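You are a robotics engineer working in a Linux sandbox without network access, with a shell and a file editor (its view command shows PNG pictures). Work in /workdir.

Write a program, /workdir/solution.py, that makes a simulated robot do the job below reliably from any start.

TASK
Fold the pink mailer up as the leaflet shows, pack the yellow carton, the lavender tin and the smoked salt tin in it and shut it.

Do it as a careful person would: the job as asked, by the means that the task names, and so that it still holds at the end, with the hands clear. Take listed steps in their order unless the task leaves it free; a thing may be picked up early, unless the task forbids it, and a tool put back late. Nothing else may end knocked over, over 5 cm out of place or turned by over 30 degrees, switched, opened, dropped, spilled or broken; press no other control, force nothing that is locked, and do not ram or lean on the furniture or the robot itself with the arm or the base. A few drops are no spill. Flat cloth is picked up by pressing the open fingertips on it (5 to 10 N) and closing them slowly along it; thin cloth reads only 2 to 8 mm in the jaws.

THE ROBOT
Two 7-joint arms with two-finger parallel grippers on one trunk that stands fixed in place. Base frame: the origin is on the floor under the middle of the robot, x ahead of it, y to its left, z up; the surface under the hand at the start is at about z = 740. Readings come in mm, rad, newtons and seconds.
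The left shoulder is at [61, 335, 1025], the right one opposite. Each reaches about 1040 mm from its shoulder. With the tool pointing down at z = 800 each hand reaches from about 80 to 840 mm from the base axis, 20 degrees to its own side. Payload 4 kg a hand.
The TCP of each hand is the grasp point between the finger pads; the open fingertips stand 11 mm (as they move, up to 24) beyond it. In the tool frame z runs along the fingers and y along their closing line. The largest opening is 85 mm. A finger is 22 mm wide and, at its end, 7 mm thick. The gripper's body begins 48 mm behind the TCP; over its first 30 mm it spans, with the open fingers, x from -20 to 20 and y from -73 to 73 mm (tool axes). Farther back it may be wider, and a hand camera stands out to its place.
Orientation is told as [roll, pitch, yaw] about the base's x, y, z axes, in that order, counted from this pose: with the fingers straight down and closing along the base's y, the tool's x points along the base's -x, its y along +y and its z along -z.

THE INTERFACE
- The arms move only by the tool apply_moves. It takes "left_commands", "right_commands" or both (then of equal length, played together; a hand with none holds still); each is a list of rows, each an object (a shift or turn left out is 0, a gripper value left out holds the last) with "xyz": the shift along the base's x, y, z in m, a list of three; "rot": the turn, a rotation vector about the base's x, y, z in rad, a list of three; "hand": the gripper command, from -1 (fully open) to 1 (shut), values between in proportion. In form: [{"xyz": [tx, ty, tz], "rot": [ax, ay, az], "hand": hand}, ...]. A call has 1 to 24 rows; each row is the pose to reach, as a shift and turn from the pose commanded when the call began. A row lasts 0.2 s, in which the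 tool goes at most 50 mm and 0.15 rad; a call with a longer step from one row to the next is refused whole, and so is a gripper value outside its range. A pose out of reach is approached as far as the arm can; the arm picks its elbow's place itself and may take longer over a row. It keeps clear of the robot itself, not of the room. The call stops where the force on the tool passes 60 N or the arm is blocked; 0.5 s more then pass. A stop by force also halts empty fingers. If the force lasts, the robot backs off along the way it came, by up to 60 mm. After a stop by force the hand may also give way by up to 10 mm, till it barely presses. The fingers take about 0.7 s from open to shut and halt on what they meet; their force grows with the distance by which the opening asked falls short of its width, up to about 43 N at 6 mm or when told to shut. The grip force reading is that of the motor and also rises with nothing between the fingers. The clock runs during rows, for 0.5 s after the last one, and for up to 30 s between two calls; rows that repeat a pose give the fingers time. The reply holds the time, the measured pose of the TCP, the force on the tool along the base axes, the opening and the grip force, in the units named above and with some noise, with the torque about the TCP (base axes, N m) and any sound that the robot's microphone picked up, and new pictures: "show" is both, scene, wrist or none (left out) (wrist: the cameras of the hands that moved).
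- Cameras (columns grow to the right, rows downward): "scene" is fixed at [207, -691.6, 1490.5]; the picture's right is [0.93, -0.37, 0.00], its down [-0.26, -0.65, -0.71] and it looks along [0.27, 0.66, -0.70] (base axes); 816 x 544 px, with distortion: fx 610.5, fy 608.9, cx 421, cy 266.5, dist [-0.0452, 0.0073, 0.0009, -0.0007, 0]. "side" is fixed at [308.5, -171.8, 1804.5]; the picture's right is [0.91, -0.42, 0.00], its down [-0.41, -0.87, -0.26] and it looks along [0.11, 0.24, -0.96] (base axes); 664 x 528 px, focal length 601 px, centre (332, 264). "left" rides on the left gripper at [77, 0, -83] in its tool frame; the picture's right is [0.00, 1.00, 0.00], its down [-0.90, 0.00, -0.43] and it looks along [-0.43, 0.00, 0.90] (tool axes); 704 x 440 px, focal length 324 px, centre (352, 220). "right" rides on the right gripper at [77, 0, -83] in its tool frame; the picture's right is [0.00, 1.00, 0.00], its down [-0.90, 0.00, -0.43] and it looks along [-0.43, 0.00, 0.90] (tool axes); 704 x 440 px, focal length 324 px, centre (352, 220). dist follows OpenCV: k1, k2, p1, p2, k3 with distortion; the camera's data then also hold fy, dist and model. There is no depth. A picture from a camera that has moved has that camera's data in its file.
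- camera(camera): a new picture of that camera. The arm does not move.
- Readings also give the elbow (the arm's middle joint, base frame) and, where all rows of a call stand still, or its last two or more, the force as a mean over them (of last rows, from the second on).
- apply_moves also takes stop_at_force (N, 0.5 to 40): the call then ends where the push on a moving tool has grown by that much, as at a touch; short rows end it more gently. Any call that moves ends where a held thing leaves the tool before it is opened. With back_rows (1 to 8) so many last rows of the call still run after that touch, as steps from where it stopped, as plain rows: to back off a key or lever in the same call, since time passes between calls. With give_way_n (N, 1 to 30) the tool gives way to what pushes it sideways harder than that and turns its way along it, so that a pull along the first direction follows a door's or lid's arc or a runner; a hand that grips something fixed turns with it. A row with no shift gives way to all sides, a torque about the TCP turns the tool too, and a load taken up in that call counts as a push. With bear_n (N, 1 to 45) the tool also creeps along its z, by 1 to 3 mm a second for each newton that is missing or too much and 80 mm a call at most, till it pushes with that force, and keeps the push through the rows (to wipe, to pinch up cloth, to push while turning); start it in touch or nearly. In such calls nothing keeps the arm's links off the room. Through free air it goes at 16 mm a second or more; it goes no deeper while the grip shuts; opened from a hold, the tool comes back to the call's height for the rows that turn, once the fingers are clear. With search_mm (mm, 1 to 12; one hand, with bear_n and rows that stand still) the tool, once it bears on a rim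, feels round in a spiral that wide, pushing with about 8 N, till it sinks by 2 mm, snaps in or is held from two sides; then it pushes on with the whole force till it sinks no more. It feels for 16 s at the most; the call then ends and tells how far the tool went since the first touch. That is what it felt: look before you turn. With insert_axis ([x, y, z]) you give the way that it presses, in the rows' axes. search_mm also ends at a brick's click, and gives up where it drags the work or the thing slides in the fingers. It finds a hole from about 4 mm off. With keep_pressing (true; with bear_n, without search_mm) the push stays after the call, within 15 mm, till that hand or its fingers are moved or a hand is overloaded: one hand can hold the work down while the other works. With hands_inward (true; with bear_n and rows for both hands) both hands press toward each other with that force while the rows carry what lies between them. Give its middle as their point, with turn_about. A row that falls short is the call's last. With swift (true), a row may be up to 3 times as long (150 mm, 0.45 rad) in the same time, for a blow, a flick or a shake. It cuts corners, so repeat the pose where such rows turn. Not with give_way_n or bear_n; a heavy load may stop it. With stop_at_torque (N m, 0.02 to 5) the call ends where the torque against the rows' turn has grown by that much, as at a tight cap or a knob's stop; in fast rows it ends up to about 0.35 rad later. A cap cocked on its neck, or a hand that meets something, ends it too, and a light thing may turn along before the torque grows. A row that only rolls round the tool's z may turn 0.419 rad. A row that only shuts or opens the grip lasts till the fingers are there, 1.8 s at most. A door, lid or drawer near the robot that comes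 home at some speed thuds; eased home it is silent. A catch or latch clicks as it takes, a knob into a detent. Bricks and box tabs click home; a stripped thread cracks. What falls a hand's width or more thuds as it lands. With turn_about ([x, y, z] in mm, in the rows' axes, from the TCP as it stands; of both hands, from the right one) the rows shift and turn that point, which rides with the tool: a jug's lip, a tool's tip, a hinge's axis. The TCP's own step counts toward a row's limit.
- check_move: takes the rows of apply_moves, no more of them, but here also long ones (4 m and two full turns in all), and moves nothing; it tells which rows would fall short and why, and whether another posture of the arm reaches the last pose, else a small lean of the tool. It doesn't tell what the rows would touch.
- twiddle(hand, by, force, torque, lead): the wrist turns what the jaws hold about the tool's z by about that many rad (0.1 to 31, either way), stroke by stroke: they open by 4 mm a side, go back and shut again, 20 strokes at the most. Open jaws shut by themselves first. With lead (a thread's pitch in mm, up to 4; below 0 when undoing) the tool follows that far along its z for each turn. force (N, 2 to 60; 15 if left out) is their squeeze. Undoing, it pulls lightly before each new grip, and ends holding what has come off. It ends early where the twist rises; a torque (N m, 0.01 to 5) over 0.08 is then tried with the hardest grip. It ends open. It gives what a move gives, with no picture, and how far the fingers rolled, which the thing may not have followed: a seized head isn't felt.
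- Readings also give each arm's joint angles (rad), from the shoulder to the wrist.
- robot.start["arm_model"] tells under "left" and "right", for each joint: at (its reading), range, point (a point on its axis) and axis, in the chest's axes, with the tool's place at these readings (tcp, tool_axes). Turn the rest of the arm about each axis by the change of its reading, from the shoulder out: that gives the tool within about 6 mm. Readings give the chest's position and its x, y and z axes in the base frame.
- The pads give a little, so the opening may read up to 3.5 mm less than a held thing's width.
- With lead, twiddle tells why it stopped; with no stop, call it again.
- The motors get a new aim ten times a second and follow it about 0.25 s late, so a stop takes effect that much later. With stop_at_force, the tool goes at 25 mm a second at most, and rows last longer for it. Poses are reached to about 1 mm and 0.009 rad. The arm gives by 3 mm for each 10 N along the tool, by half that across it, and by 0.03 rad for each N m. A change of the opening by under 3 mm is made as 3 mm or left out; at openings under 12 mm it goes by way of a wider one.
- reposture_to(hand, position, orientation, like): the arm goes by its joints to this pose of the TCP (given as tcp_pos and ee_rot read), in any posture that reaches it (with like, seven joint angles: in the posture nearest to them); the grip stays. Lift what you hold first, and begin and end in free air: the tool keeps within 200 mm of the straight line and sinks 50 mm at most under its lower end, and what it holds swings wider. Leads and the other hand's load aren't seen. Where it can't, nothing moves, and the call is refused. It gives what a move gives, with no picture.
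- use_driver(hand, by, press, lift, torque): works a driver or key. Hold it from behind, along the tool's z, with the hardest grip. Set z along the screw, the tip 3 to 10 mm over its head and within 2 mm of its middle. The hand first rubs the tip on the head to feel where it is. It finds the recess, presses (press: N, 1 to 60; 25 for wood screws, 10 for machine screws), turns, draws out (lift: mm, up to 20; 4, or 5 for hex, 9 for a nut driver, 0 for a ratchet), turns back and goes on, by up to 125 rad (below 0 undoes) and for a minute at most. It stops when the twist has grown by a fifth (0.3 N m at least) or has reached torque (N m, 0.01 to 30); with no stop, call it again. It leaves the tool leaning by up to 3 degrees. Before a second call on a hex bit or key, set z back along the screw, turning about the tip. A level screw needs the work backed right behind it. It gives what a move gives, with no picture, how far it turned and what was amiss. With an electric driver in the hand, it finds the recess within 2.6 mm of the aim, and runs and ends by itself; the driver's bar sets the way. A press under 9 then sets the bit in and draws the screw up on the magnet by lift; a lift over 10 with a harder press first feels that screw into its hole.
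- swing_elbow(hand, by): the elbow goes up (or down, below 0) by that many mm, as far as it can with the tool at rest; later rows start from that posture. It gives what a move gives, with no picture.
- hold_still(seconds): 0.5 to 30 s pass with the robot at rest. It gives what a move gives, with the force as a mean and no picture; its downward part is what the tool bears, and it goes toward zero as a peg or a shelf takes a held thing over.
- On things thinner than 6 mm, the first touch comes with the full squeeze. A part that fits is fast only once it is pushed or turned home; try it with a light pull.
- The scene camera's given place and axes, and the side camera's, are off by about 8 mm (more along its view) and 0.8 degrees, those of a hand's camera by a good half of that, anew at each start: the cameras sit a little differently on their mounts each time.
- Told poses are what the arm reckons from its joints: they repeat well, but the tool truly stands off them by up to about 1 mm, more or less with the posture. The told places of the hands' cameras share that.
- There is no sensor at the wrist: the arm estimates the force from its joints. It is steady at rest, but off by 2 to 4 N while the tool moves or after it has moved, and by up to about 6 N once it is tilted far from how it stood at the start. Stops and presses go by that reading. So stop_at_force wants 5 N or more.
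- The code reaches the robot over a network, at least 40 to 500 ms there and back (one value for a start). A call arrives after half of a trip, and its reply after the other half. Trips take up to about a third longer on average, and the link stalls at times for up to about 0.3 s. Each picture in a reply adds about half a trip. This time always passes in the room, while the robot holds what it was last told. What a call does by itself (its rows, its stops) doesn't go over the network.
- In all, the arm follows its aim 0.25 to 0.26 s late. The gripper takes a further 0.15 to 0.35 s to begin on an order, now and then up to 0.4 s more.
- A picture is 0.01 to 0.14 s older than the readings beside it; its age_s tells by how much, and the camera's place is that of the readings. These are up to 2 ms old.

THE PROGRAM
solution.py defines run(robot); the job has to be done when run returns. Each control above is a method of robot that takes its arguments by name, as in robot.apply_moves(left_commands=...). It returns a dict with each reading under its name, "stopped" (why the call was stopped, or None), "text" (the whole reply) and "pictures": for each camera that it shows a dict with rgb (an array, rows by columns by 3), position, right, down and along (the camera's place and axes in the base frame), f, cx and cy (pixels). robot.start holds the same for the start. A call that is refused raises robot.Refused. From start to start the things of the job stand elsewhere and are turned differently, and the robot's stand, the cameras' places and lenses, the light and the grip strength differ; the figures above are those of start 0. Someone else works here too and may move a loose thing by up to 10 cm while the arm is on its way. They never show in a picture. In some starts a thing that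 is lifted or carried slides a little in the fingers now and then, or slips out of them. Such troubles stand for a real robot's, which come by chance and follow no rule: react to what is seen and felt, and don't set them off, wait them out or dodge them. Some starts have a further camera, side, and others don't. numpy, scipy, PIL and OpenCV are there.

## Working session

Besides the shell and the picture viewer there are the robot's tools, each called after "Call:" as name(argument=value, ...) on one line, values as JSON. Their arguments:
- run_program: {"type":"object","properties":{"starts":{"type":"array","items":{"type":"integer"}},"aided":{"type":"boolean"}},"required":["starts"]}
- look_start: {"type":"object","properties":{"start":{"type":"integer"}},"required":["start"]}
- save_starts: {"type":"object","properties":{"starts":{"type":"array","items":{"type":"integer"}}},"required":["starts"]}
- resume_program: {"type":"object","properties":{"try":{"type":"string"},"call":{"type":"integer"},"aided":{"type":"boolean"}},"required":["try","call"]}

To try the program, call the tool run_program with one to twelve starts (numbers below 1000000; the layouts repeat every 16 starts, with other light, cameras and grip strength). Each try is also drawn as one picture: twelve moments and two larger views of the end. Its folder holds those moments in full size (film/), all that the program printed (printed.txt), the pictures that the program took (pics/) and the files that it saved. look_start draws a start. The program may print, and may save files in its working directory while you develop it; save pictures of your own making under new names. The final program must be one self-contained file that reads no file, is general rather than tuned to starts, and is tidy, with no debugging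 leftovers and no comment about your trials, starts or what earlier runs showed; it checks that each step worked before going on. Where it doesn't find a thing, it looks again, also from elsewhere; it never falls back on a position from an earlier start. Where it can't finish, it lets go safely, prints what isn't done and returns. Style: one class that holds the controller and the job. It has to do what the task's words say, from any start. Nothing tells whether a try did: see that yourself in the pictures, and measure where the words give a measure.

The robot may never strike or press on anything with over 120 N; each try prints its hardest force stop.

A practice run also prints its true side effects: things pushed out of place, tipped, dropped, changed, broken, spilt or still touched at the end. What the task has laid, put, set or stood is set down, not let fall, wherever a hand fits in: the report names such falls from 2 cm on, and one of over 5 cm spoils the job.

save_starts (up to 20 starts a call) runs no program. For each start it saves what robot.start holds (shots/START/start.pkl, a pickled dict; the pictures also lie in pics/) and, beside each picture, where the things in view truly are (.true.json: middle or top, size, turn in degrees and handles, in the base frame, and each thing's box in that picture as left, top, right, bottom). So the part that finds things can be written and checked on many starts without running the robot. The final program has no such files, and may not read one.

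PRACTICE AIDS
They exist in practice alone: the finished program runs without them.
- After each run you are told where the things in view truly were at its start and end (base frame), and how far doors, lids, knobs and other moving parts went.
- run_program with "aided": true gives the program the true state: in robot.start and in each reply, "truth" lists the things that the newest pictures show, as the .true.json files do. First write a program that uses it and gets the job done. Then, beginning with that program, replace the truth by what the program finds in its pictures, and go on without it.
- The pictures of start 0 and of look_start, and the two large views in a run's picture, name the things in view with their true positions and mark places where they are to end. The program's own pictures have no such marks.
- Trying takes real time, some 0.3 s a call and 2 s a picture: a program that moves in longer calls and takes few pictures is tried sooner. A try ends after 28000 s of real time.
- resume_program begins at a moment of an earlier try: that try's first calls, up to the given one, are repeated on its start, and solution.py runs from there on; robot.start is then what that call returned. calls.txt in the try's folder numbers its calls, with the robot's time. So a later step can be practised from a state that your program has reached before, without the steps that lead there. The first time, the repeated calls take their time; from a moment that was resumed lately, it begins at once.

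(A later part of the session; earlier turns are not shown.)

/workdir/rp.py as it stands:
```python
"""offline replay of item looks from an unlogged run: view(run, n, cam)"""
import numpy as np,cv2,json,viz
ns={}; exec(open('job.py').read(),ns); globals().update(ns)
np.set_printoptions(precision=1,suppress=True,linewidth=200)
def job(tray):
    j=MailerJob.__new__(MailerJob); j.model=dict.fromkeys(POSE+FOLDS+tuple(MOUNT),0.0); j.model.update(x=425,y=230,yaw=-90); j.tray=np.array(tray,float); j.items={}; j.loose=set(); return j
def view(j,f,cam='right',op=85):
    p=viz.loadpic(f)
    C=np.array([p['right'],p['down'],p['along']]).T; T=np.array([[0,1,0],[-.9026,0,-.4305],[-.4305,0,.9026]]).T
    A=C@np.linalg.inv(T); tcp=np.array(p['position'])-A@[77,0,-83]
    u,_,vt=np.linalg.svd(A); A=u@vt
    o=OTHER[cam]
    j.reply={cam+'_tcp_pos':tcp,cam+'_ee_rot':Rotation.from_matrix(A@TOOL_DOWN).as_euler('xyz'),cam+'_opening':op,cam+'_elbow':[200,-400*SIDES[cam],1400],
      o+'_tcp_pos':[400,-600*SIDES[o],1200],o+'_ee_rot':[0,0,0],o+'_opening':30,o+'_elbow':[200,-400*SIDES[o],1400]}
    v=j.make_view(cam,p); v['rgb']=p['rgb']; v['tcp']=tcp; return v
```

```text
truly, at the end (base frame, mm): pink mailer middle [425.0, 231.0, 741.0], turned -91.0 degrees; yellow carton middle [401.0, 233.0, 754.0], turned -91.0 degrees; pink mailer inside top [429.0, 231.0, 743.0], turned -91.0 degrees; lavender tin middle [448.0, 277.0, 755.0], turned 134.0 degrees; smoked salt tin middle [447.0, 213.0, 755.0], turned 171.0 degrees; pink mailer right wall top middle [424.0, 146.0, 803.0], turned to 90.3 degrees (shut 90.0, open 0.0); pink mailer left wall top middle [426.0, 316.0, 802.0], turned to 92.8 degrees (shut 90.0, open 0.0); pink mailer right outer wall middle [424.0, 143.0, 772.0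], turned to 89.5 degrees (shut 90.0, open 0.0); pink mailer left outer wall middle [426.0, 320.0, 772.0], turned to 89.6 degrees (shut 90.0, open 0.0); pink mailer right lid wing middle [425.0, 154.0, 778.0], turned to 89.0 degrees (shut 90.0, open 0.0); pink mailer left lid wing middle [427.0, 308.0, 778.0], turned to 89.2 degrees (shut 90.0, open 0.0); pink mailer left front ear middle [395.0, 317.0, 771.0], turned to 89.5 degrees (shut 90.0, open 0.0); pink mailer right front ear middle [393.0, 146.0, 771.0], turned to 89.5 degrees (shut 90.0, open 0.0); pink mailer right inner wall middle [424.0, 150.0, 772.0], turned to 89.0 degrees (shut 90.0, open 0.0); pink mailer left inner wall middle [426.0, 313.0, 772.0], turned to 86.5 degrees (shut 90.0, open 0.0); pink mailer right back ear middle [454.0, 146.0, 770.0], turned to 89.5 degrees (shut 90.0, open 0.0)
truly, parts that move: pink mailer right back ear turns from 90 (shut) to 0 (open) degrees: 0 at the start, -78.8 to 172 on the way, 89.5 at the end; pink mailer right lid wing turns from 90 (shut) to 0 (open) degrees: 0 at the start, -0.1 to 164.3 on the way, 89 at the end; pink mailer right outer wall turns from 90 (shut) to 0 (open) degrees: -0 at the start, -0 to 90.4 on the way, 89.5 at the end; pink mailer right wall top turns from 90 (shut) to 0 (open) degrees: 0 at the start, -0.7 to 98.9 on the way, 90.3 at the end; pink mailer back wall turns from 90 (shut) to 0 (open) degrees: -0 at the start, -0.1 to 163.8 on the way, 91.2 at the end; pink mailer right inner wall turns from 90 (shut) to 0 (open) degrees: 0 at the start, 0 to 109.2 on the way, 89 at the end; pink mailer lid turns from 90 (shut) to 0 (open) degrees: -0 at the start, -1.9 to 91.3 on the way, 91.3 at the end; pink mailer tuck flap turns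 from 90 (shut) to 0 (open) degrees: -0 at the start, -0 to 125.6 on the way, 88.3 at the end
The mailer is folded, packed and shut.

start 257: the program ran to its end; ended at 528 s after 266 calls; force stops 0; side effects: none; picture: runs/096_start257/film.png
truly, at the start (base frame, mm): pink mailer middle [446.0, 102.0, 741.0], turned -86.0 degrees; yellow carton middle [746.0, -187.0, 755.0], turned 111.0 degrees; pink mailer inside top [450.0, 102.0, 743.0], turned -86.0 degrees; lavender tin middle [596.0, -244.0, 756.0], turned 111.0 degrees; smoked salt tin middle [671.0, -215.0, 756.0], turned 111.0 degrees; pink mailer left back ear middle [521.0, 216.0, 741.0], turned to 0.0 degrees (shut 90.0, open 0.0); pink mailer left outer wall middle [437.0, 220.0, 741.0], turned to -0.0 degrees (shut 90.0, open 0.0); pink mailer left wall top middle [435.0, 254.0, 741.0], turned to 0.0 degrees (shut 90.0, open 0.0); pink mailer back wall middle [531.0, 108.0, 741.0], turned to -0.0 degrees (shut 90.0, open 0.0); pink mailer left lid wing middle [606.0, 214.0, 741.0], turned to 0.0 degrees (shut 90.0, open 0.0); pink mailer left inner wall middle [432.0, 287.0, 741.0], turned to 0.0 degrees (shut 90.0, open 0.0); pink mailer lid middle [613.0, 114.0, 741.0], turned to -0.0 degrees (shut 90.0, open 0.0); pink mailer left front ear middle [355.0, 204.0, 741.0], turned to -0.0 degrees (shut 90.0, open 0.0); pink mailer front wall middle [362.0, 95.0, 741.0], turned to 0.0 degrees (shut 90.0, open 0.0); pink mailer right inner wall middle [460.0, -84.0, 741.0], turned to 0.0 degrees (shut 90.0, open 0.0); pink mailer tuck flap middle [692.0, 120.0, 741.0], turned to -0.0 degrees (shut 90.0, open 0.0)
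truly, at the end (base frame, mm): pink mailer middle [425.0, 229.0, 741.0], turned -90.0 degrees; yellow carton middle [402.0, 229.0, 754.0], turned -90.0 degrees; pink mailer inside top [429.0, 229.0, 743.0], turned -90.0 degrees; lavender tin middle [447.0, 273.0, 755.0], turned 111.0 degrees; smoked salt tin middle [448.0, 208.0, 755.0], turned 111.0 degrees; pink mailer right wall top middle [424.0, 144.0, 803.0], turned to 90.4 degrees (shut 90.0, open 0.0); pink mailer left wall top middle [425.0, 314.0, 802.0], turned to 93.0 degrees (shut 90.0, open 0.0); pink mailer left outer wall middle [425.0, 318.0, 772.0], turned to 89.6 degrees (shut 90.0, open 0.0); pink mailer right outer wall middle [424.0, 141.0, 772.0], turned to 89.5 degrees (shut 90.0, open 0.0); pink mailer left lid wing middle [426.0, 307.0, 778.0], turned to 89.0 degrees (shut 90.0, open 0.0); pink mailer right lid wing middle [425.0, 152.0, 778.0], turned to 89.0 degrees (shut 90.0, open 0.0); pink mailer left front ear middle [394.0, 314.0, 771.0], turned to 89.5 degrees (shut 90.0, open 0.0); pink mailer right front ear middle [394.0, 144.0, 771.0], turned to 89.5 degrees (shut 90.0, open 0.0); pink mailer right inner wall middle [424.0, 148.0, 772.0], turned to 88.9 degrees (shut 90.0, open 0.0); pink mailer left inner wall middle [425.0, 311.0, 772.0], turned to 86.3 degrees (shut 90.0, open 0.0); pink mailer right back ear middle [454.0, 144.0, 770.0], turned to 89.5 degrees (shut 90.0, open 0.0)
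truly, parts that move: pink mailer left back ear turns from 90 (shut) to 0 (open) degrees: 0 at the start, -78.8 to 157.7 on the way, 89.5 at the end; pink mailer left outer wall turns from 90 (shut) to 0 (open) degrees: -0 at the start, -0 to 90.4 on the way, 89.6 at the end; pink mailer left wall top turns from 90 (shut) to 0 (open) degrees: 0 at the start, -0.7 to 99.2 on the way, 93 at the end; pink mailer back wall turns from 90 (shut) to 0 (open) degrees: -0 at the start, -0.1 to 163.6 on the way, 91.2 at the end; pink mailer left lid wing turns from 90 (shut) to 0 (open) degrees: 0 at the start, 0 to 164.2 on the way, 89 at the end; pink mailer left inner wall turns from 90 (shut) to 0 (open) degrees: 0 at the start, 0 to 109.2 on the way, 86.3 at the end; pink mailer lid turns from 90 (shut) to 0 (open) degrees: -0 at the start, -2.2 to 91.3 on the way, 91.3 at the end; pink mailer left front ear turns from 90 (shut) to 0 (open) degrees: -0 at the start, -71.3 to 158.5 on the way, 89.5 at the end
The mailer is folded, packed and shut.

start 258: the program ran to its end; ended at 564 s after 267 calls; force stops 0; side effects: none; picture: runs/096_start258/film.png
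truly, at the start (base frame, mm): pink mailer middle [370.0, 316.0, 741.0], turned -135.0 degrees; yellow carton middle [416.0, -217.0, 755.0], turned 20.0 degrees; pink mailer inside top [373.0, 314.0, 743.0], turned -135.0 degrees; lavender tin middle [362.0, -66.0, 756.0], turned 20.0 degrees; smoked salt tin middle [389.0, -142.0, 756.0], turned 20.0 degrees; orange prep tray middle [390.0, -143.0, 745.0], turned 20.0 degrees; napkin middle [576.0, -334.0, 757.0], its own corners [[554.0, -335.0, 740.0], [509.0, -407.0, 741.0], [603.0, -336.0, 741.0], [611.0, -210.0, 743.0]], 23% lying open; pink mailer back wall middle [430.0, 257.0, 741.0], turned to -0.0 degrees (shut 90.0, open 0.0); pink mailer left back ear middle [506.0, 335.0, 741.0], turned to 0.0 degrees (shut 90.0, open 0.0); pink mailer lid middle [489.0, 198.0, 741.0], turned to -0.0 degrees (shut 90.0, open 0.0); pink mailer left lid wing middle [559.0, 268.0, 741.0], turned to 0.0 degrees (shut 90.0, open 0.0); mailer leaflet middle [717.0, 320.0, 873.0], turned -80.0 degrees; pink mailer left outer wall middle [455.0, 401.0, 741.0], turned to -0.0 degrees (shut 90.0, open 0.0); pink mailer tuck flap middle [545.0, 142.0, 741.0], turned to -0.0 degrees (shut 90.0, open 0.0); pink mailer left wall top middle [479.0, 425.0, 741.0], turned to 0.0 degrees (shut 90.0, open 0.0); pink mailer right lid wing middle [419.0, 128.0, 741.0], turned to 0.0 degrees (shut 90.0, open 0.0)
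truly, at the end (base frame, mm): pink mailer middle [425.0, 232.0, 741.0], turned -91.0 degrees; yellow carton middle [403.0, 232.0, 754.0], turned 89.0 degrees; pink mailer inside top [429.0, 232.0, 743.0], turned -91.0 degrees; lavender tin middle [449.0, 278.0, 755.0], turned 21.0 degrees; smoked salt tin middle [448.0, 212.0, 755.0], turned 19.0 degrees; pink mailer right wall top middle [424.0, 146.0, 803.0], turned to 89.9 degrees (shut 90.0, open 0.0); pink mailer left wall top middle [426.0, 317.0, 802.0], turned to 92.9 degrees (shut 90.0, open 0.0); pink mailer right outer wall middle [424.0, 143.0, 772.0], turned to 89.5 degrees (shut 90.0, open 0.0); pink mailer right lid wing middle [425.0, 154.0, 778.0], turned to 89.1 degrees (shut 90.0, open 0.0); pink mailer left outer wall middle [426.0, 320.0, 772.0], turned to 89.6 degrees (shut 90.0, open 0.0); pink mailer left lid wing middle [427.0, 309.0, 778.0], turned to 89.0 degrees (shut 90.0, open 0.0); pink mailer left front ear middle [396.0, 317.0, 771.0], turned to 89.5 degrees (shut 90.0, open 0.0); pink mailer right front ear middle [394.0, 147.0, 771.0], turned to 89.5 degrees (shut 90.0, open 0.0); pink mailer right inner wall middle [424.0, 150.0, 773.0], turned to 89.4 degrees (shut 90.0, open 0.0); pink mailer left inner wall middle [426.0, 313.0, 772.0], turned to 86.4 degrees (shut 90.0, open 0.0); pink mailer right back ear middle [454.0, 146.0, 770.0], turned to 89.5 degrees (shut 90.0, open 0.0)
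truly, parts that move: pink mailer back wall turns from 90 (shut) to 0 (open) degrees: -0 at the start, -0.1 to 163.6 on the way, 91.2 at the end; pink mailer left back ear turns from 90 (shut) to 0 (open) degrees: 0 at the start, -78.8 to 158.4 on the way, 89.5 at the end; pink mailer lid turns from 90 (shut) to 0 (open) degrees: -0 at the start, -2.5 to 91.3 on the way, 91.3 at the end; pink mailer left lid wing turns from 90 (shut) to 0 (open) degrees: 0 at the start, 0 to 164.5 on the way, 89 at the end; pink mailer left outer wall turns from 90 (shut) to 0 (open) degrees: -0 at the start, -0 to 90.4 on the way, 89.6 at the end; pink mailer tuck flap turns from 90 (shut) to 0 (open) degrees: -0 at the start, -0 to 124.8 on the way, 88.3 at the end; pink mailer left wall top turns from 90 (shut) to 0 (open) degrees: 0 at the start, -0.6 to 99.1 on the way, 92.9 at the end; pink mailer right lid wing turns from 90 (shut) to 0 (open) degrees: 0 at the start, -0.1 to 164.6 on the way, 89.1 at the end
The mailer is folded, packed and shut.

start 259: the program ran to its end; ended at 533 s after 266 calls; force stops 0; side effects: none; picture: runs/096_start259/film.png
truly, at the start (base frame, mm): pink mailer middle [416.0, 162.0, 741.0], turned -83.0 degrees; yellow carton middle [493.0, -188.0, 755.0], turned 102.0 degrees; pink mailer inside top [420.0, 163.0, 743.0], turned -83.0 degrees; lavender tin middle [337.0, -221.0, 756.0], turned 102.0 degrees; smoked salt tin middle [415.0, -205.0, 756.0], turned 102.0 degrees; pink mailer back wall middle [500.0, 173.0, 741.0], turned to -0.0 degrees (shut 90.0, open 0.0); pink mailer left back ear middle [485.0, 281.0, 741.0], turned to 0.0 degrees (shut 90.0, open 0.0); pink mailer lid middle [583.0,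 183.0, 741.0], turned to -0.0 degrees (shut 90.0, open 0.0); pink mailer left lid wing middle [570.0, 282.0, 741.0], turned to 0.0 degrees (shut 90.0, open 0.0); pink mailer left outer wall middle [401.0, 280.0, 741.0], turned to -0.0 degrees (shut 90.0, open 0.0); pink mailer left wall top middle [397.0, 314.0, 741.0], turned to 0.0 degrees (shut 90.0, open 0.0); pink mailer right back ear middle [512.0, 65.0, 741.0], turned to 0.0 degrees (shut 90.0, open 0.0); pink mailer right lid wing middle [595.0, 85.0, 741.0], turned to 0.0 degrees (shut 90.0, open 0.0); pink mailer tuck flap middle [661.0, 193.0, 741.0], turned to -0.0 degrees (shut 90.0, open 0.0); pink mailer left inner wall middle [393.0, 347.0, 741.0], turned to 0.0 degrees (shut 90.0, open 0.0); pink mailer front wall middle [333.0, 152.0, 741.0], turned to 0.0 degrees (shut 90.0, open 0.0)
truly, at the end (base frame, mm): pink mailer middle [425.0, 234.0, 741.0], turned -91.0 degrees; yellow carton middle [401.0, 236.0, 755.0], turned 88.0 degrees; pink mailer inside top [429.0, 234.0, 743.0], turned -91.0 degrees; lavender tin middle [448.0, 281.0, 755.0], turned 151.0 degrees; smoked salt tin middle [448.0, 215.0, 755.0], turned 111.0 degrees; pink mailer right wall top middle [424.0, 148.0, 803.0], turned to 89.9 degrees (shut 90.0, open 0.0); pink mailer left wall top middle [426.0, 319.0, 802.0], turned to 92.8 degrees (shut 90.0, open 0.0); pink mailer right outer wall middle [424.0, 145.0, 772.0], turned to 89.5 degrees (shut 90.0, open 0.0); pink mailer right lid wing middle [425.0, 156.0, 778.0], turned to 89.0 degrees (shut 90.0, open 0.0); pink mailer left outer wall middle [427.0, 322.0, 772.0], turned to 89.6 degrees (shut 90.0, open 0.0); pink mailer left lid wing middle [427.0, 311.0, 778.0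], turned to 90.1 degrees (shut 90.0, open 0.0); pink mailer right inner wall middle [424.0, 152.0, 773.0], turned to 89.4 degrees (shut 90.0, open 0.0); pink mailer right front ear middle [393.0, 149.0, 771.0], turned to 89.5 degrees (shut 90.0, open 0.0); pink mailer left front ear middle [396.0, 319.0, 771.0], turned to 89.5 degrees (shut 90.0, open 0.0); pink mailer left inner wall middle [426.0, 315.0, 772.0], turned to 86.6 degrees (shut 90.0, open 0.0); pink mailer right back ear middle [454.0, 148.0, 770.0], turned to 89.5 degrees (shut 90.0, open 0.0)
truly, parts that move: pink mailer back wall turns from 90 (shut) to 0 (open) degrees: -0 at the start, -0.1 to 163.5 on the way, 91.2 at the end; pink mailer left back ear turns from 90 (shut) to 0 (open) degrees: 0 at the start, -78.8 to 159.6 on the way, 89.5 at the end; pink mailer lid turns from 90 (shut) to 0 (open) degrees: -0 at the start, -2.6 to 91.3 on the way, 91.3 at the end; pink mailer left lid wing turns from 90 (shut) to 0 (open) degrees: 0 at the start, 0 to 164.1 on the way, 90.1 at the end; pink mailer left outer wall turns from 90 (shut) to 0 (open) degrees: -0 at the start, -0 to 90.4 on the way, 89.6 at the end; pink mailer left wall top turns from 90 (shut) to 0 (open) degrees: 0 at the start, -0.7 to 98.7 on the way, 92.8 at the end; pink mailer right back ear turns from 90 (shut) to 0 (open) degrees: 0 at the start, -78.8 to 171.7 on the way, 89.5 at the end; pink mailer right lid wing turns from 90 (shut) to 0 (open) degrees: 0 at the start, -0.3 to 164.3 on the way, 89 at the end
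The mailer is folded, packed and shut.

start 260: the program ran to its end; ended at 556 s after 273 calls; force stops 0; side effects: none; picture: runs/096_start260/film.png
truly, at the start (base frame, mm): pink mailer middle [403.0, 202.0, 741.0], turned -20.0 degrees; yellow carton middle [501.0, -36.0, 755.0], turned -104.0 degrees; pink mailer inside top [404.0, 205.0, 743.0], turned -20.0 degrees; lavender tin middle [657.0, -74.0, 756.0], turned -104.0 degrees; smoked salt tin middle [579.0, -55.0, 756.0], turned -104.0 degrees; orange prep tray middle [577.0, -55.0, 745.0], turned -104.0 degrees; napkin middle [576.0, -334.0, 757.0], its own corners [[554.0, -335.0, 740.0], [509.0, -407.0, 741.0], [603.0, -336.0, 741.0], [611.0, -210.0, 743.0]], 23% lying open; pink mailer right lid wing middle [554.0, 325.0, 741.0], turned to 0.0 degrees (shut 90.0, open 0.0); pink mailer lid middle [461.0, 359.0, 741.0], turned to -0.0 degrees (shut 90.0, open 0.0); mailer leaflet middle [755.0, 308.0, 873.0], turned -99.0 degrees; pink mailer right back ear middle [533.0, 242.0, 741.0], turned to 0.0 degrees (shut 90.0, open 0.0); pink mailer tuck flap middle [488.0, 433.0, 741.0], turned to -0.0 degrees (shut 90.0, open 0.0); pink mailer back wall middle [432.0, 281.0, 741.0], turned to -0.0 degrees (shut 90.0, open 0.0); pink mailer left lid wing middle [368.0, 393.0, 741.0], turned to 0.0 degrees (shut 90.0, open 0.0); pink mailer right outer wall middle [514.0, 160.0, 741.0], turned to -0.0 degrees (shut 90.0, open 0.0); pink mailer right wall top middle [546.0, 149.0, 741.0], turned to 0.0 degrees (shut 90.0, open 0.0)
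truly, at the end (base frame, mm): pink mailer middle [424.0, 235.0, 741.0], turned -90.0 degrees; yellow carton middle [401.0, 237.0, 754.0], turned -90.0 degrees; pink mailer inside top [428.0, 235.0, 743.0], turned -90.0 degrees; lavender tin middle [444.0, 281.0, 755.0], turned -101.0 degrees; smoked salt tin middle [447.0, 217.0, 755.0], turned -101.0 degrees; pink mailer right wall top middle [424.0, 149.0, 802.0], turned to 90.6 degrees (shut 90.0, open 0.0); pink mailer left wall top middle [425.0, 320.0, 802.0], turned to 93.7 degrees (shut 90.0, open 0.0); pink mailer right outer wall middle [424.0, 146.0, 772.0], turned to 89.5 degrees (shut 90.0, open 0.0); pink mailer right lid wing middle [425.0, 157.0, 778.0], turned to 89.0 degrees (shut 90.0, open 0.0); pink mailer left outer wall middle [425.0, 323.0, 772.0], turned to 89.6 degrees (shut 90.0, open 0.0); pink mailer left lid wing middle [426.0, 312.0, 778.0], turned to 89.0 degrees (shut 90.0, open 0.0); pink mailer right front ear middle [394.0, 150.0, 771.0], turned to 89.5 degrees (shut 90.0, open 0.0); pink mailer right inner wall middle [424.0, 153.0, 772.0], turned to 88.7 degrees (shut 90.0, open 0.0); pink mailer left front ear middle [394.0, 320.0, 771.0], turned to 89.5 degrees (shut 90.0, open 0.0); pink mailer left inner wall middle [425.0, 316.0, 772.0], turned to 85.7 degrees (shut 90.0, open 0.0); pink mailer right back ear middle [454.0, 149.0, 770.0], turned to 89.5 degrees (shut 90.0, open 0.0)
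truly, parts that move: pink mailer right lid wing turns from 90 (shut) to 0 (open) degrees: 0 at the start, -0.2 to 165.8 on the way, 89 at the end; pink mailer lid turns from 90 (shut) to 0 (open) degrees: -0 at the start, -1.9 to 91.4 on the way, 91.4 at the end; pink mailer right back ear turns from 90 (shut) to 0 (open) degrees: 0 at the start, -78.8 to 170.8 on the way, 89.5 at the end; pink mailer tuck flap turns from 90 (shut) to 0 (open) degrees: -0 at the start, -0 to 125.2 on the way, 88.2 at the end; pink mailer back wall turns from 90 (shut) to 0 (open) degrees: -0 at the start, -0.1 to 163.8 on the way, 91.1 at the end; pink mailer left lid wing turns from 90 (shut) to 0 (open) degrees: 0 at the start, 0 to 163.7 on the way, 89 at the end; pink mailer right outer wall turns from 90 (shut) to 0 (open) degrees: -0 at the start, -0 to 90.4 on the way, 89.5 at the end; pink mailer right wall top turns from 90 (shut) to 0 (open) degrees: 0 at the start, -0.6 to 98.7 on the way, 90.6 at the end
The mailer is folded, packed and shut.

start 261: the program ran to its end; ended at 506 s after 266 calls; force stops 0; side effects: none; picture: runs/096_start261/film.png
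truly, at the start (base frame, mm): pink mailer middle [449.0, 220.0, 741.0], turned -41.0 degrees; yellow carton middle [498.0, -324.0, 755.0], turned 8.0 degrees; pink mailer inside top [452.0, 223.0, 743.0], turned -41.0 degrees; lavender tin middle [477.0, -166.0, 756.0], turned 8.0 degrees; smoked salt tin middle [488.0, -245.0, 756.0], turned 8.0 degrees; pink mailer right outer wall middle [539.0, 141.0, 741.0], turned to -0.0 degrees (shut 90.0, open 0.0); pink mailer right back ear middle [586.0, 210.0, 741.0], turned to 0.0 degrees (shut 90.0, open 0.0); pink mailer back wall middle [505.0, 283.0, 741.0], turned to -0.0 degrees (shut 90.0, open 0.0); pink mailer right wall top middle [564.0, 118.0, 741.0], turned to 0.0 degrees (shut 90.0, open 0.0); pink mailer right front ear middle [476.0, 85.0, 741.0], turned to -0.0 degrees (shut 90.0, open 0.0); pink mailer front wall middle [394.0, 157.0, 741.0], turned to 0.0 degrees (shut 90.0, open 0.0); pink mailer right inner wall middle [589.0, 96.0, 741.0], turned to 0.0 degrees (shut 90.0, open 0.0); pink mailer right lid wing middle [635.0, 280.0, 741.0], turned to 0.0 degrees (shut 90.0, open 0.0); orange prep tray middle [488.0, -247.0, 745.0], turned 8.0 degrees; pink mailer lid middle [560.0, 345.0, 741.0], turned to -0.0 degrees (shut 90.0, open 0.0); mailer leaflet middle [770.0, 214.0, 873.0], turned -106.0 degrees
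truly, at the end (base frame, mm): pink mailer middle [424.0, 232.0, 741.0], turned -91.0 degrees; yellow carton middle [398.0, 234.0, 754.0], turned 89.0 degrees; pink mailer inside top [428.0, 232.0, 743.0], turned -91.0 degrees; lavender tin middle [447.0, 279.0, 755.0], turned 25.0 degrees; smoked salt tin middle [446.0, 213.0, 755.0], turned 7.0 degrees; pink mailer right wall top middle [423.0, 147.0, 803.0], turned to 90.0 degrees (shut 90.0, open 0.0); pink mailer left wall top middle [425.0, 317.0, 802.0], turned to 92.7 degrees (shut 90.0, open 0.0); pink mailer right outer wall middle [423.0, 144.0, 772.0], turned to 89.5 degrees (shut 90.0, open 0.0); pink mailer right lid wing middle [424.0, 155.0, 778.0], turned to 89.0 degrees (shut 90.0, open 0.0); pink mailer left outer wall middle [425.0, 321.0, 772.0], turned to 89.6 degrees (shut 90.0, open 0.0); pink mailer left lid wing middle [426.0, 309.0, 778.0], turned to 89.0 degrees (shut 90.0, open 0.0); pink mailer right inner wall middle [423.0, 151.0, 773.0], turned to 89.3 degrees (shut 90.0, open 0.0); pink mailer right front ear middle [392.0, 147.0, 771.0], turned to 89.5 degrees (shut 90.0, open 0.0); pink mailer left front ear middle [395.0, 318.0, 771.0], turned to 89.5 degrees (shut 90.0, open 0.0); pink mailer left inner wall middle [425.0, 314.0, 772.0], turned to 86.6 degrees (shut 90.0, open 0.0); pink mailer right back ear middle [452.0, 147.0, 770.0], turned to 89.5 degrees (shut 90.0, open 0.0)
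truly, parts that move: pink mailer right outer wall turns from 90 (shut) to 0 (open) degrees: -0 at the start, -0 to 90.5 on the way, 89.5 at the end; pink mailer right back ear turns from 90 (shut) to 0 (open) degrees: 0 at the start, -78.8 to 171 on the way, 89.5 at the end; pink mailer back wall turns from 90 (shut) to 0 (open) degrees: -0 at the start, -0.1 to 163.7 on the way, 91.2 at the end; pink mailer right wall top turns from 90 (shut) to 0 (open) degrees: 0 at the start, -0.6 to 99 on the way, 90 at the end; pink mailer right front ear turns from 90 (shut) to 0 (open) degrees: -0 at the start, -60.2 to 161.1 on the way, 89.5 at the end; pink mailer front wall turns from 90 (shut) to 0 (open) degrees: 0 at the start, 0 to 157.3 on the way, 89.2 at the end; pink mailer right inner wall turns from 90 (shut) to 0 (open) degrees: 0 at the start, 0 to 109.2 on the way, 89.3 at the end; pink mailer right lid wing turns from 90 (shut) to 0 (open) degrees: 0 at the start, -0.1 to 163.3 on the way, 89 at the end
The mailer is folded, packed and shut.

start 263: the program ran to its end; ended at 512 s after 266 calls; force stops 0; side effects: none; picture: runs/096_start263/film.png
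truly, at the start (base frame, mm): pink mailer middle [497.0, 164.0, 741.0], turned -91.0 degrees; yellow carton middle [622.0, -260.0, 755.0], turned -68.0 degrees; pink mailer inside top [501.0, 163.0, 743.0], turned -91.0 degrees; lavender tin middle [771.0, -200.0, 756.0], turned -68.0 degrees; smoked salt tin middle [697.0, -230.0, 756.0], turned -68.0 degrees; orange prep tray middle [695.0, -231.0, 745.0], turned -68.0 degrees; pink mailer front wall middle [413.0, 165.0, 741.0], turned to 0.0 degrees (shut 90.0, open 0.0); pink mailer right front ear middle [412.0, 57.0, 741.0], turned to -0.0 degrees (shut 90.0, open 0.0); pink mailer right inner wall middle [493.0, -23.0, 741.0], turned to 0.0 degrees (shut 90.0, open 0.0); pink mailer right outer wall middle [495.0, 45.0, 741.0], turned to -0.0 degrees (shut 90.0, open 0.0); pink mailer right wall top middle [494.0, 11.0, 741.0], turned to 0.0 degrees (shut 90.0, open 0.0); pink mailer right back ear middle [578.0, 53.0, 741.0], turned to 0.0 degrees (shut 90.0, open 0.0); pink mailer back wall middle [582.0, 162.0, 741.0], turned to -0.0 degrees (shut 90.0, open 0.0); pink mailer left front ear middle [416.0, 274.0, 741.0], turned to -0.0 degrees (shut 90.0, open 0.0); pink mailer left outer wall middle [500.0, 282.0, 741.0], turned to -0.0 degrees (shut 90.0, open 0.0); pink mailer left back ear middle [583.0, 270.0, 741.0], turned to 0.0 degrees (shut 90.0, open 0.0)
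truly, at the end (base frame, mm): pink mailer middle [456.0, 230.0, 741.0], turned -91.0 degrees; yellow carton middle [433.0, 230.0, 754.0], turned 88.0 degrees; pink mailer inside top [460.0, 230.0, 743.0], turned -91.0 degrees; lavender tin middle [478.0, 273.0, 755.0], turned -68.0 degrees; smoked salt tin middle [479.0, 209.0, 755.0], turned -70.0 degrees; pink mailer right wall top middle [454.0, 145.0, 803.0], turned to 90.2 degrees (shut 90.0, open 0.0); pink mailer left wall top middle [458.0, 315.0, 802.0], turned to 92.8 degrees (shut 90.0, open 0.0); pink mailer right outer wall middle [454.0, 141.0, 772.0], turned to 89.5 degrees (shut 90.0, open 0.0); pink mailer left outer wall middle [458.0, 318.0, 772.0], turned to 89.6 degrees (shut 90.0, open 0.0); pink mailer right lid wing middle [455.0, 152.0, 778.0], turned to 89.0 degrees (shut 90.0, open 0.0); pink mailer left lid wing middle [459.0, 307.0, 778.0], turned to 89.0 degrees (shut 90.0, open 0.0); pink mailer left front ear middle [428.0, 316.0, 771.0], turned to 89.5 degrees (shut 90.0, open 0.0); pink mailer right inner wall middle [454.0, 148.0, 773.0], turned to 89.1 degrees (shut 90.0, open 0.0); pink mailer left inner wall middle [458.0, 311.0, 772.0], turned to 86.5 degrees (shut 90.0, open 0.0); pink mailer right back ear middle [484.0, 144.0, 770.0], turned to 89.5 degrees (shut 90.0, open 0.0); pink mailer left back ear middle [488.0, 314.0, 770.0], turned to 89.5 degrees (shut 90.0, open 0.0)
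truly, parts that move: pink mailer front wall turns from 90 (shut) to 0 (open) degrees: 0 at the start, 0 to 155.7 on the way, 89.2 at the end; pink mailer right front ear turns from 90 (shut) to 0 (open) degrees: -0 at the start, -54.7 to 156.7 on the way, 89.5 at the end; pink mailer right inner wall turns from 90 (shut) to 0 (open) degrees: 0 at the start, 0 to 109.3 on the way, 89.1 at the end; pink mailer right outer wall turns from 90 (shut) to 0 (open) degrees: -0 at the start, -0 to 90.5 on the way, 89.5 at the end; pink mailer right wall top turns from 90 (shut) to 0 (open) degrees: 0 at the start, -0.6 to 98.8 on the way, 90.2 at the end; pink mailer right back ear turns from 90 (shut) to 0 (open) degrees: 0 at the start, -78.8 to 172 on the way, 89.5 at the end; pink mailer back wall turns from 90 (shut) to 0 (open) degrees: -0 at the start, -0 to 163.5 on the way, 91.2 at the end; pink mailer left front ear turns from 90 (shut) to 0 (open) degrees: -0 at the start, -54.7 to 155.7 on the way, 89.5 at the end
The mailer is folded, packed and shut.
```

```bash
cd /workdir; OMP_NUM_THREADS=1 OPENBLAS_NUM_THREADS=1 python3 t16.py 095 096 | cut -c1-70; cat runs/095_*/printed.txt runs/096_*/printed.txt | sort | uniq -c; md5sum solution.py old/final_v10.py; awk 'length>120' solution.py | wc -l; grep -nE "open\(|pickle|truth|import " solution.py; grep -c "^class " solution.py
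```

```text
095_start240 0.94/0.91 L-0.6 dx-0.9 | 0.93/0.91 L-0.7 dx-1.0 | 0.93/0.
095_start241 0.94/0.91 L-0.8 dx-1.1 | 0.94/0.91 L-0.7 dx-1.0 | 0.94/0.
095_start242 0.95/0.94 L-0.4 dx-0.5 | 0.95/0.94 L-0.4 dx-0.3 | 0.95/0.
095_start243 0.94/0.92 L-0.6 dx-0.8 | 0.94/0.93 L-0.5 dx-0.7 | 0.95/0.
095_start244 0.93/0.93 L-0.7 dx-0.8 | 0.94/0.93 L-0.6 dx-0.7 | 0.93/0.
095_start245 0.94/0.91 L-0.9 dx-1.2 | 0.94/0.92 L-0.6 dx-0.7 | 0.94/0.
095_start246 0.93/0.91 L-0.6 dx-0.8 | 0.94/0.93 L-0.4 dx-0.5 | 0.94/0.
095_start247 0.91/0.90 L-0.8 dx-0.9 | 0.92/0.91 L-0.7 dx-0.8 | 0.91/0.
095_start248 0.91/0.91 L-0.6 dx-0.8 | 0.89/0.89 L-0.6 dx-0.3 | 0.92/0.
095_start249 0.94/0.93 L-0.5 dx-0.5 | 0.95/0.94 L-0.3 dx-0.3 | 0.94/0.
095_start250 0.94/0.94 L-0.0 dx-0.0 | 0.94/0.94 L0.0 dx0.0 | 0.94/0.94
095_start251 0.93/0.90 L-0.9 dx-1.2 | 0.94/0.91 L-0.8 dx-0.9 | 0.94/0.
096_start231 0.93/0.87 L-0.9 dx-0.9 | 0.93/0.88 L-0.8 dx-0.8 | 0.93/0.
096_start252 0.95/0.93 L-0.6 dx-0.9 | 0.94/0.93 L-0.5 dx-0.6 | 0.94/0.
096_start253 0.91/0.90 L-0.6 dx-0.4 | 0.92/0.92 L-0.5 dx-0.4 | 0.92/0.
096_start254 0.93/0.92 L-0.4 dx-0.2 | 0.91/0.91 L-0.2 dx-0.0 | 0.91/0.
096_start255 0.94/0.93 L-0.4 dx-0.6 | 0.94/0.93 L-0.5 dx-0.6 | 0.94/0.
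096_start256 0.95/0.93 L-0.7 dx-0.8 | 0.95/0.94 L-0.5 dx-0.5 | 0.95/0.
096_start257 0.93/0.92 L-0.4 dx-0.4 | 0.92/0.91 L-0.3 dx-0.3 | 0.93/0.
096_start258 0.92/0.92 L-0.5 dx-0.6 | 0.94/0.94 L-0.3 dx-0.5 | 0.94/0.
096_start259 0.94/0.92 L-0.6 dx-0.9 | 0.95/0.93 L-0.5 dx-0.7 | 0.94/0.
096_start260 0.94/0.93 L-0.6 dx-0.8 | 0.93/0.93 L-0.4 dx-0.7 | 0.93/0.
096_start261 0.93/0.92 L-0.7 dx-0.8 | 0.94/0.93 L-0.6 dx-0.5 | 0.93/0.
096_start263 0.93/0.91 L-0.5 dx-0.7 | 0.93/0.92 L-0.4 dx-0.6 | 0.93/0.
     24 The mailer is folded, packed and shut.
b425db32538bdf6e39b3ccd7dc6f5d77  solution.py
b425db32538bdf6e39b3ccd7dc6f5d77  old/final_v10.py
0
8:import re
9:from contextlib import suppress
11:import cv2
12:import numpy as np
13:from scipy.spatial.transform import Rotation
1
```

View /workdir/runs/096_start260/film.png

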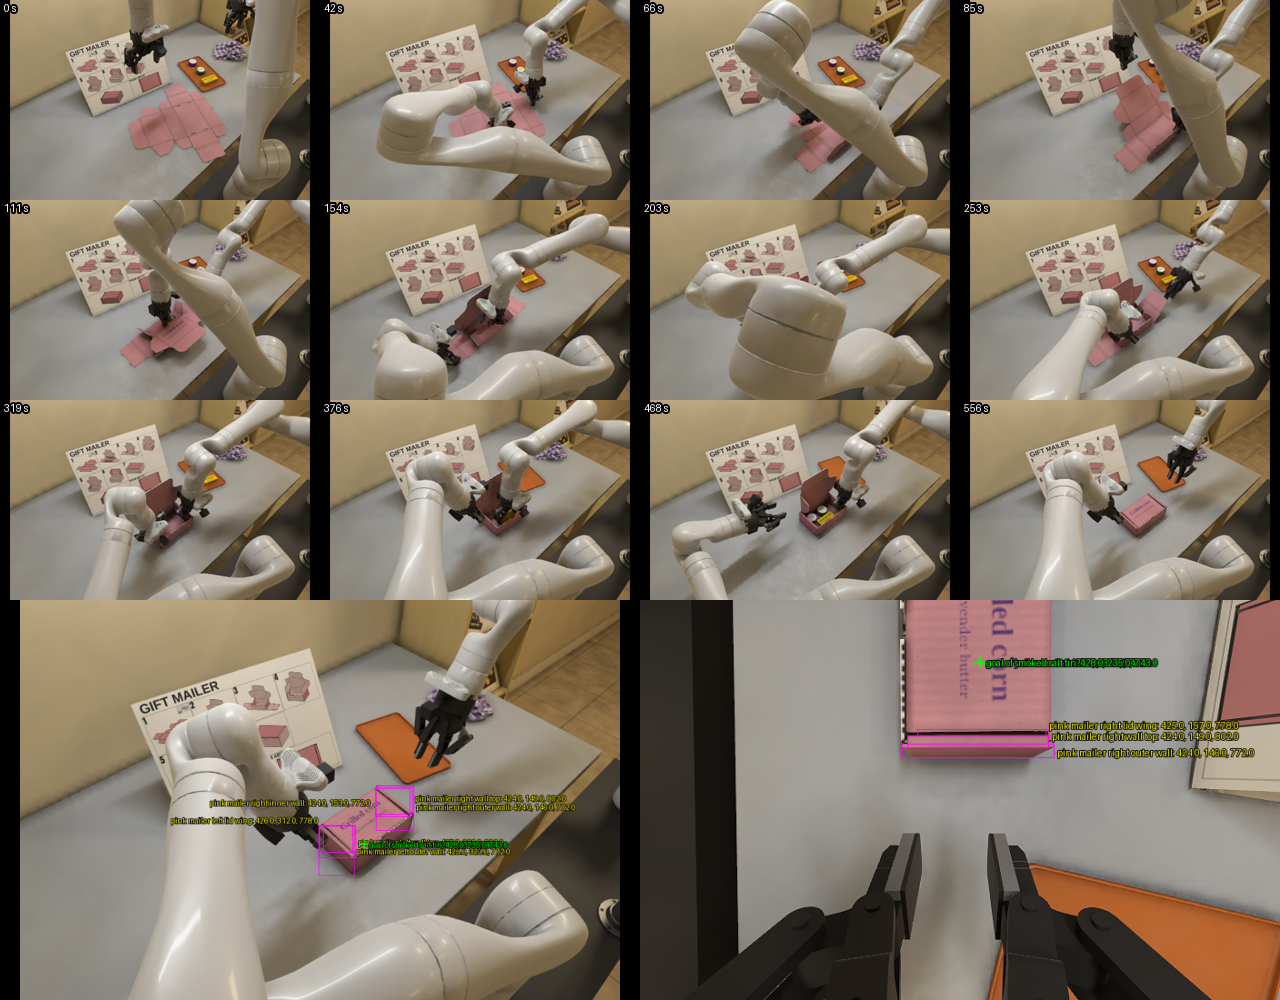

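```bash
cd /workdir && md5sum solution.py old/final_v10.py && python3 -c "import ast;t=ast.parse(open('solution.py').read());print([(type(n).__name__,getattr(n,'name','')) for n in t.body if isinstance(n,(ast.ClassDef,ast.FunctionDef))])" && wc -l solution.py && grep -nE "open\(|pickle|np\.load|imread|imwrite|truth" solution.py; ls runs | tail -5
```

```text
b425db32538bdf6e39b3ccd7dc6f5d77  solution.py
b425db32538bdf6e39b3ccd7dc6f5d77  old/final_v10.py
[('FunctionDef', 'unit'), ('FunctionDef', 'turn'), ('FunctionDef', 'polar'), ('FunctionDef', 'wrap'), ('FunctionDef', 'tip_length'), ('FunctionDef', 'lean'), ('FunctionDef', 'upright'), ('FunctionDef', 'split_axes'), ('FunctionDef', 'join_axes'), ('FunctionDef', 'side_point'), ('FunctionDef', 'lid_point'), ('FunctionDef', 'blank_panels'), ('FunctionDef', 'panel_shapes'), ('FunctionDef', 'panel_frames'), ('FunctionDef', 'panel_corners'), ('FunctionDef', 'cast_rays'), ('FunctionDef', 'clip_convex'), ('FunctionDef', 'rectangle'), ('ClassDef', 'MailerJob'), ('FunctionDef', 'run')]
1468 solution.py
096_start258
096_start259
096_start260
096_start261
096_start263
```

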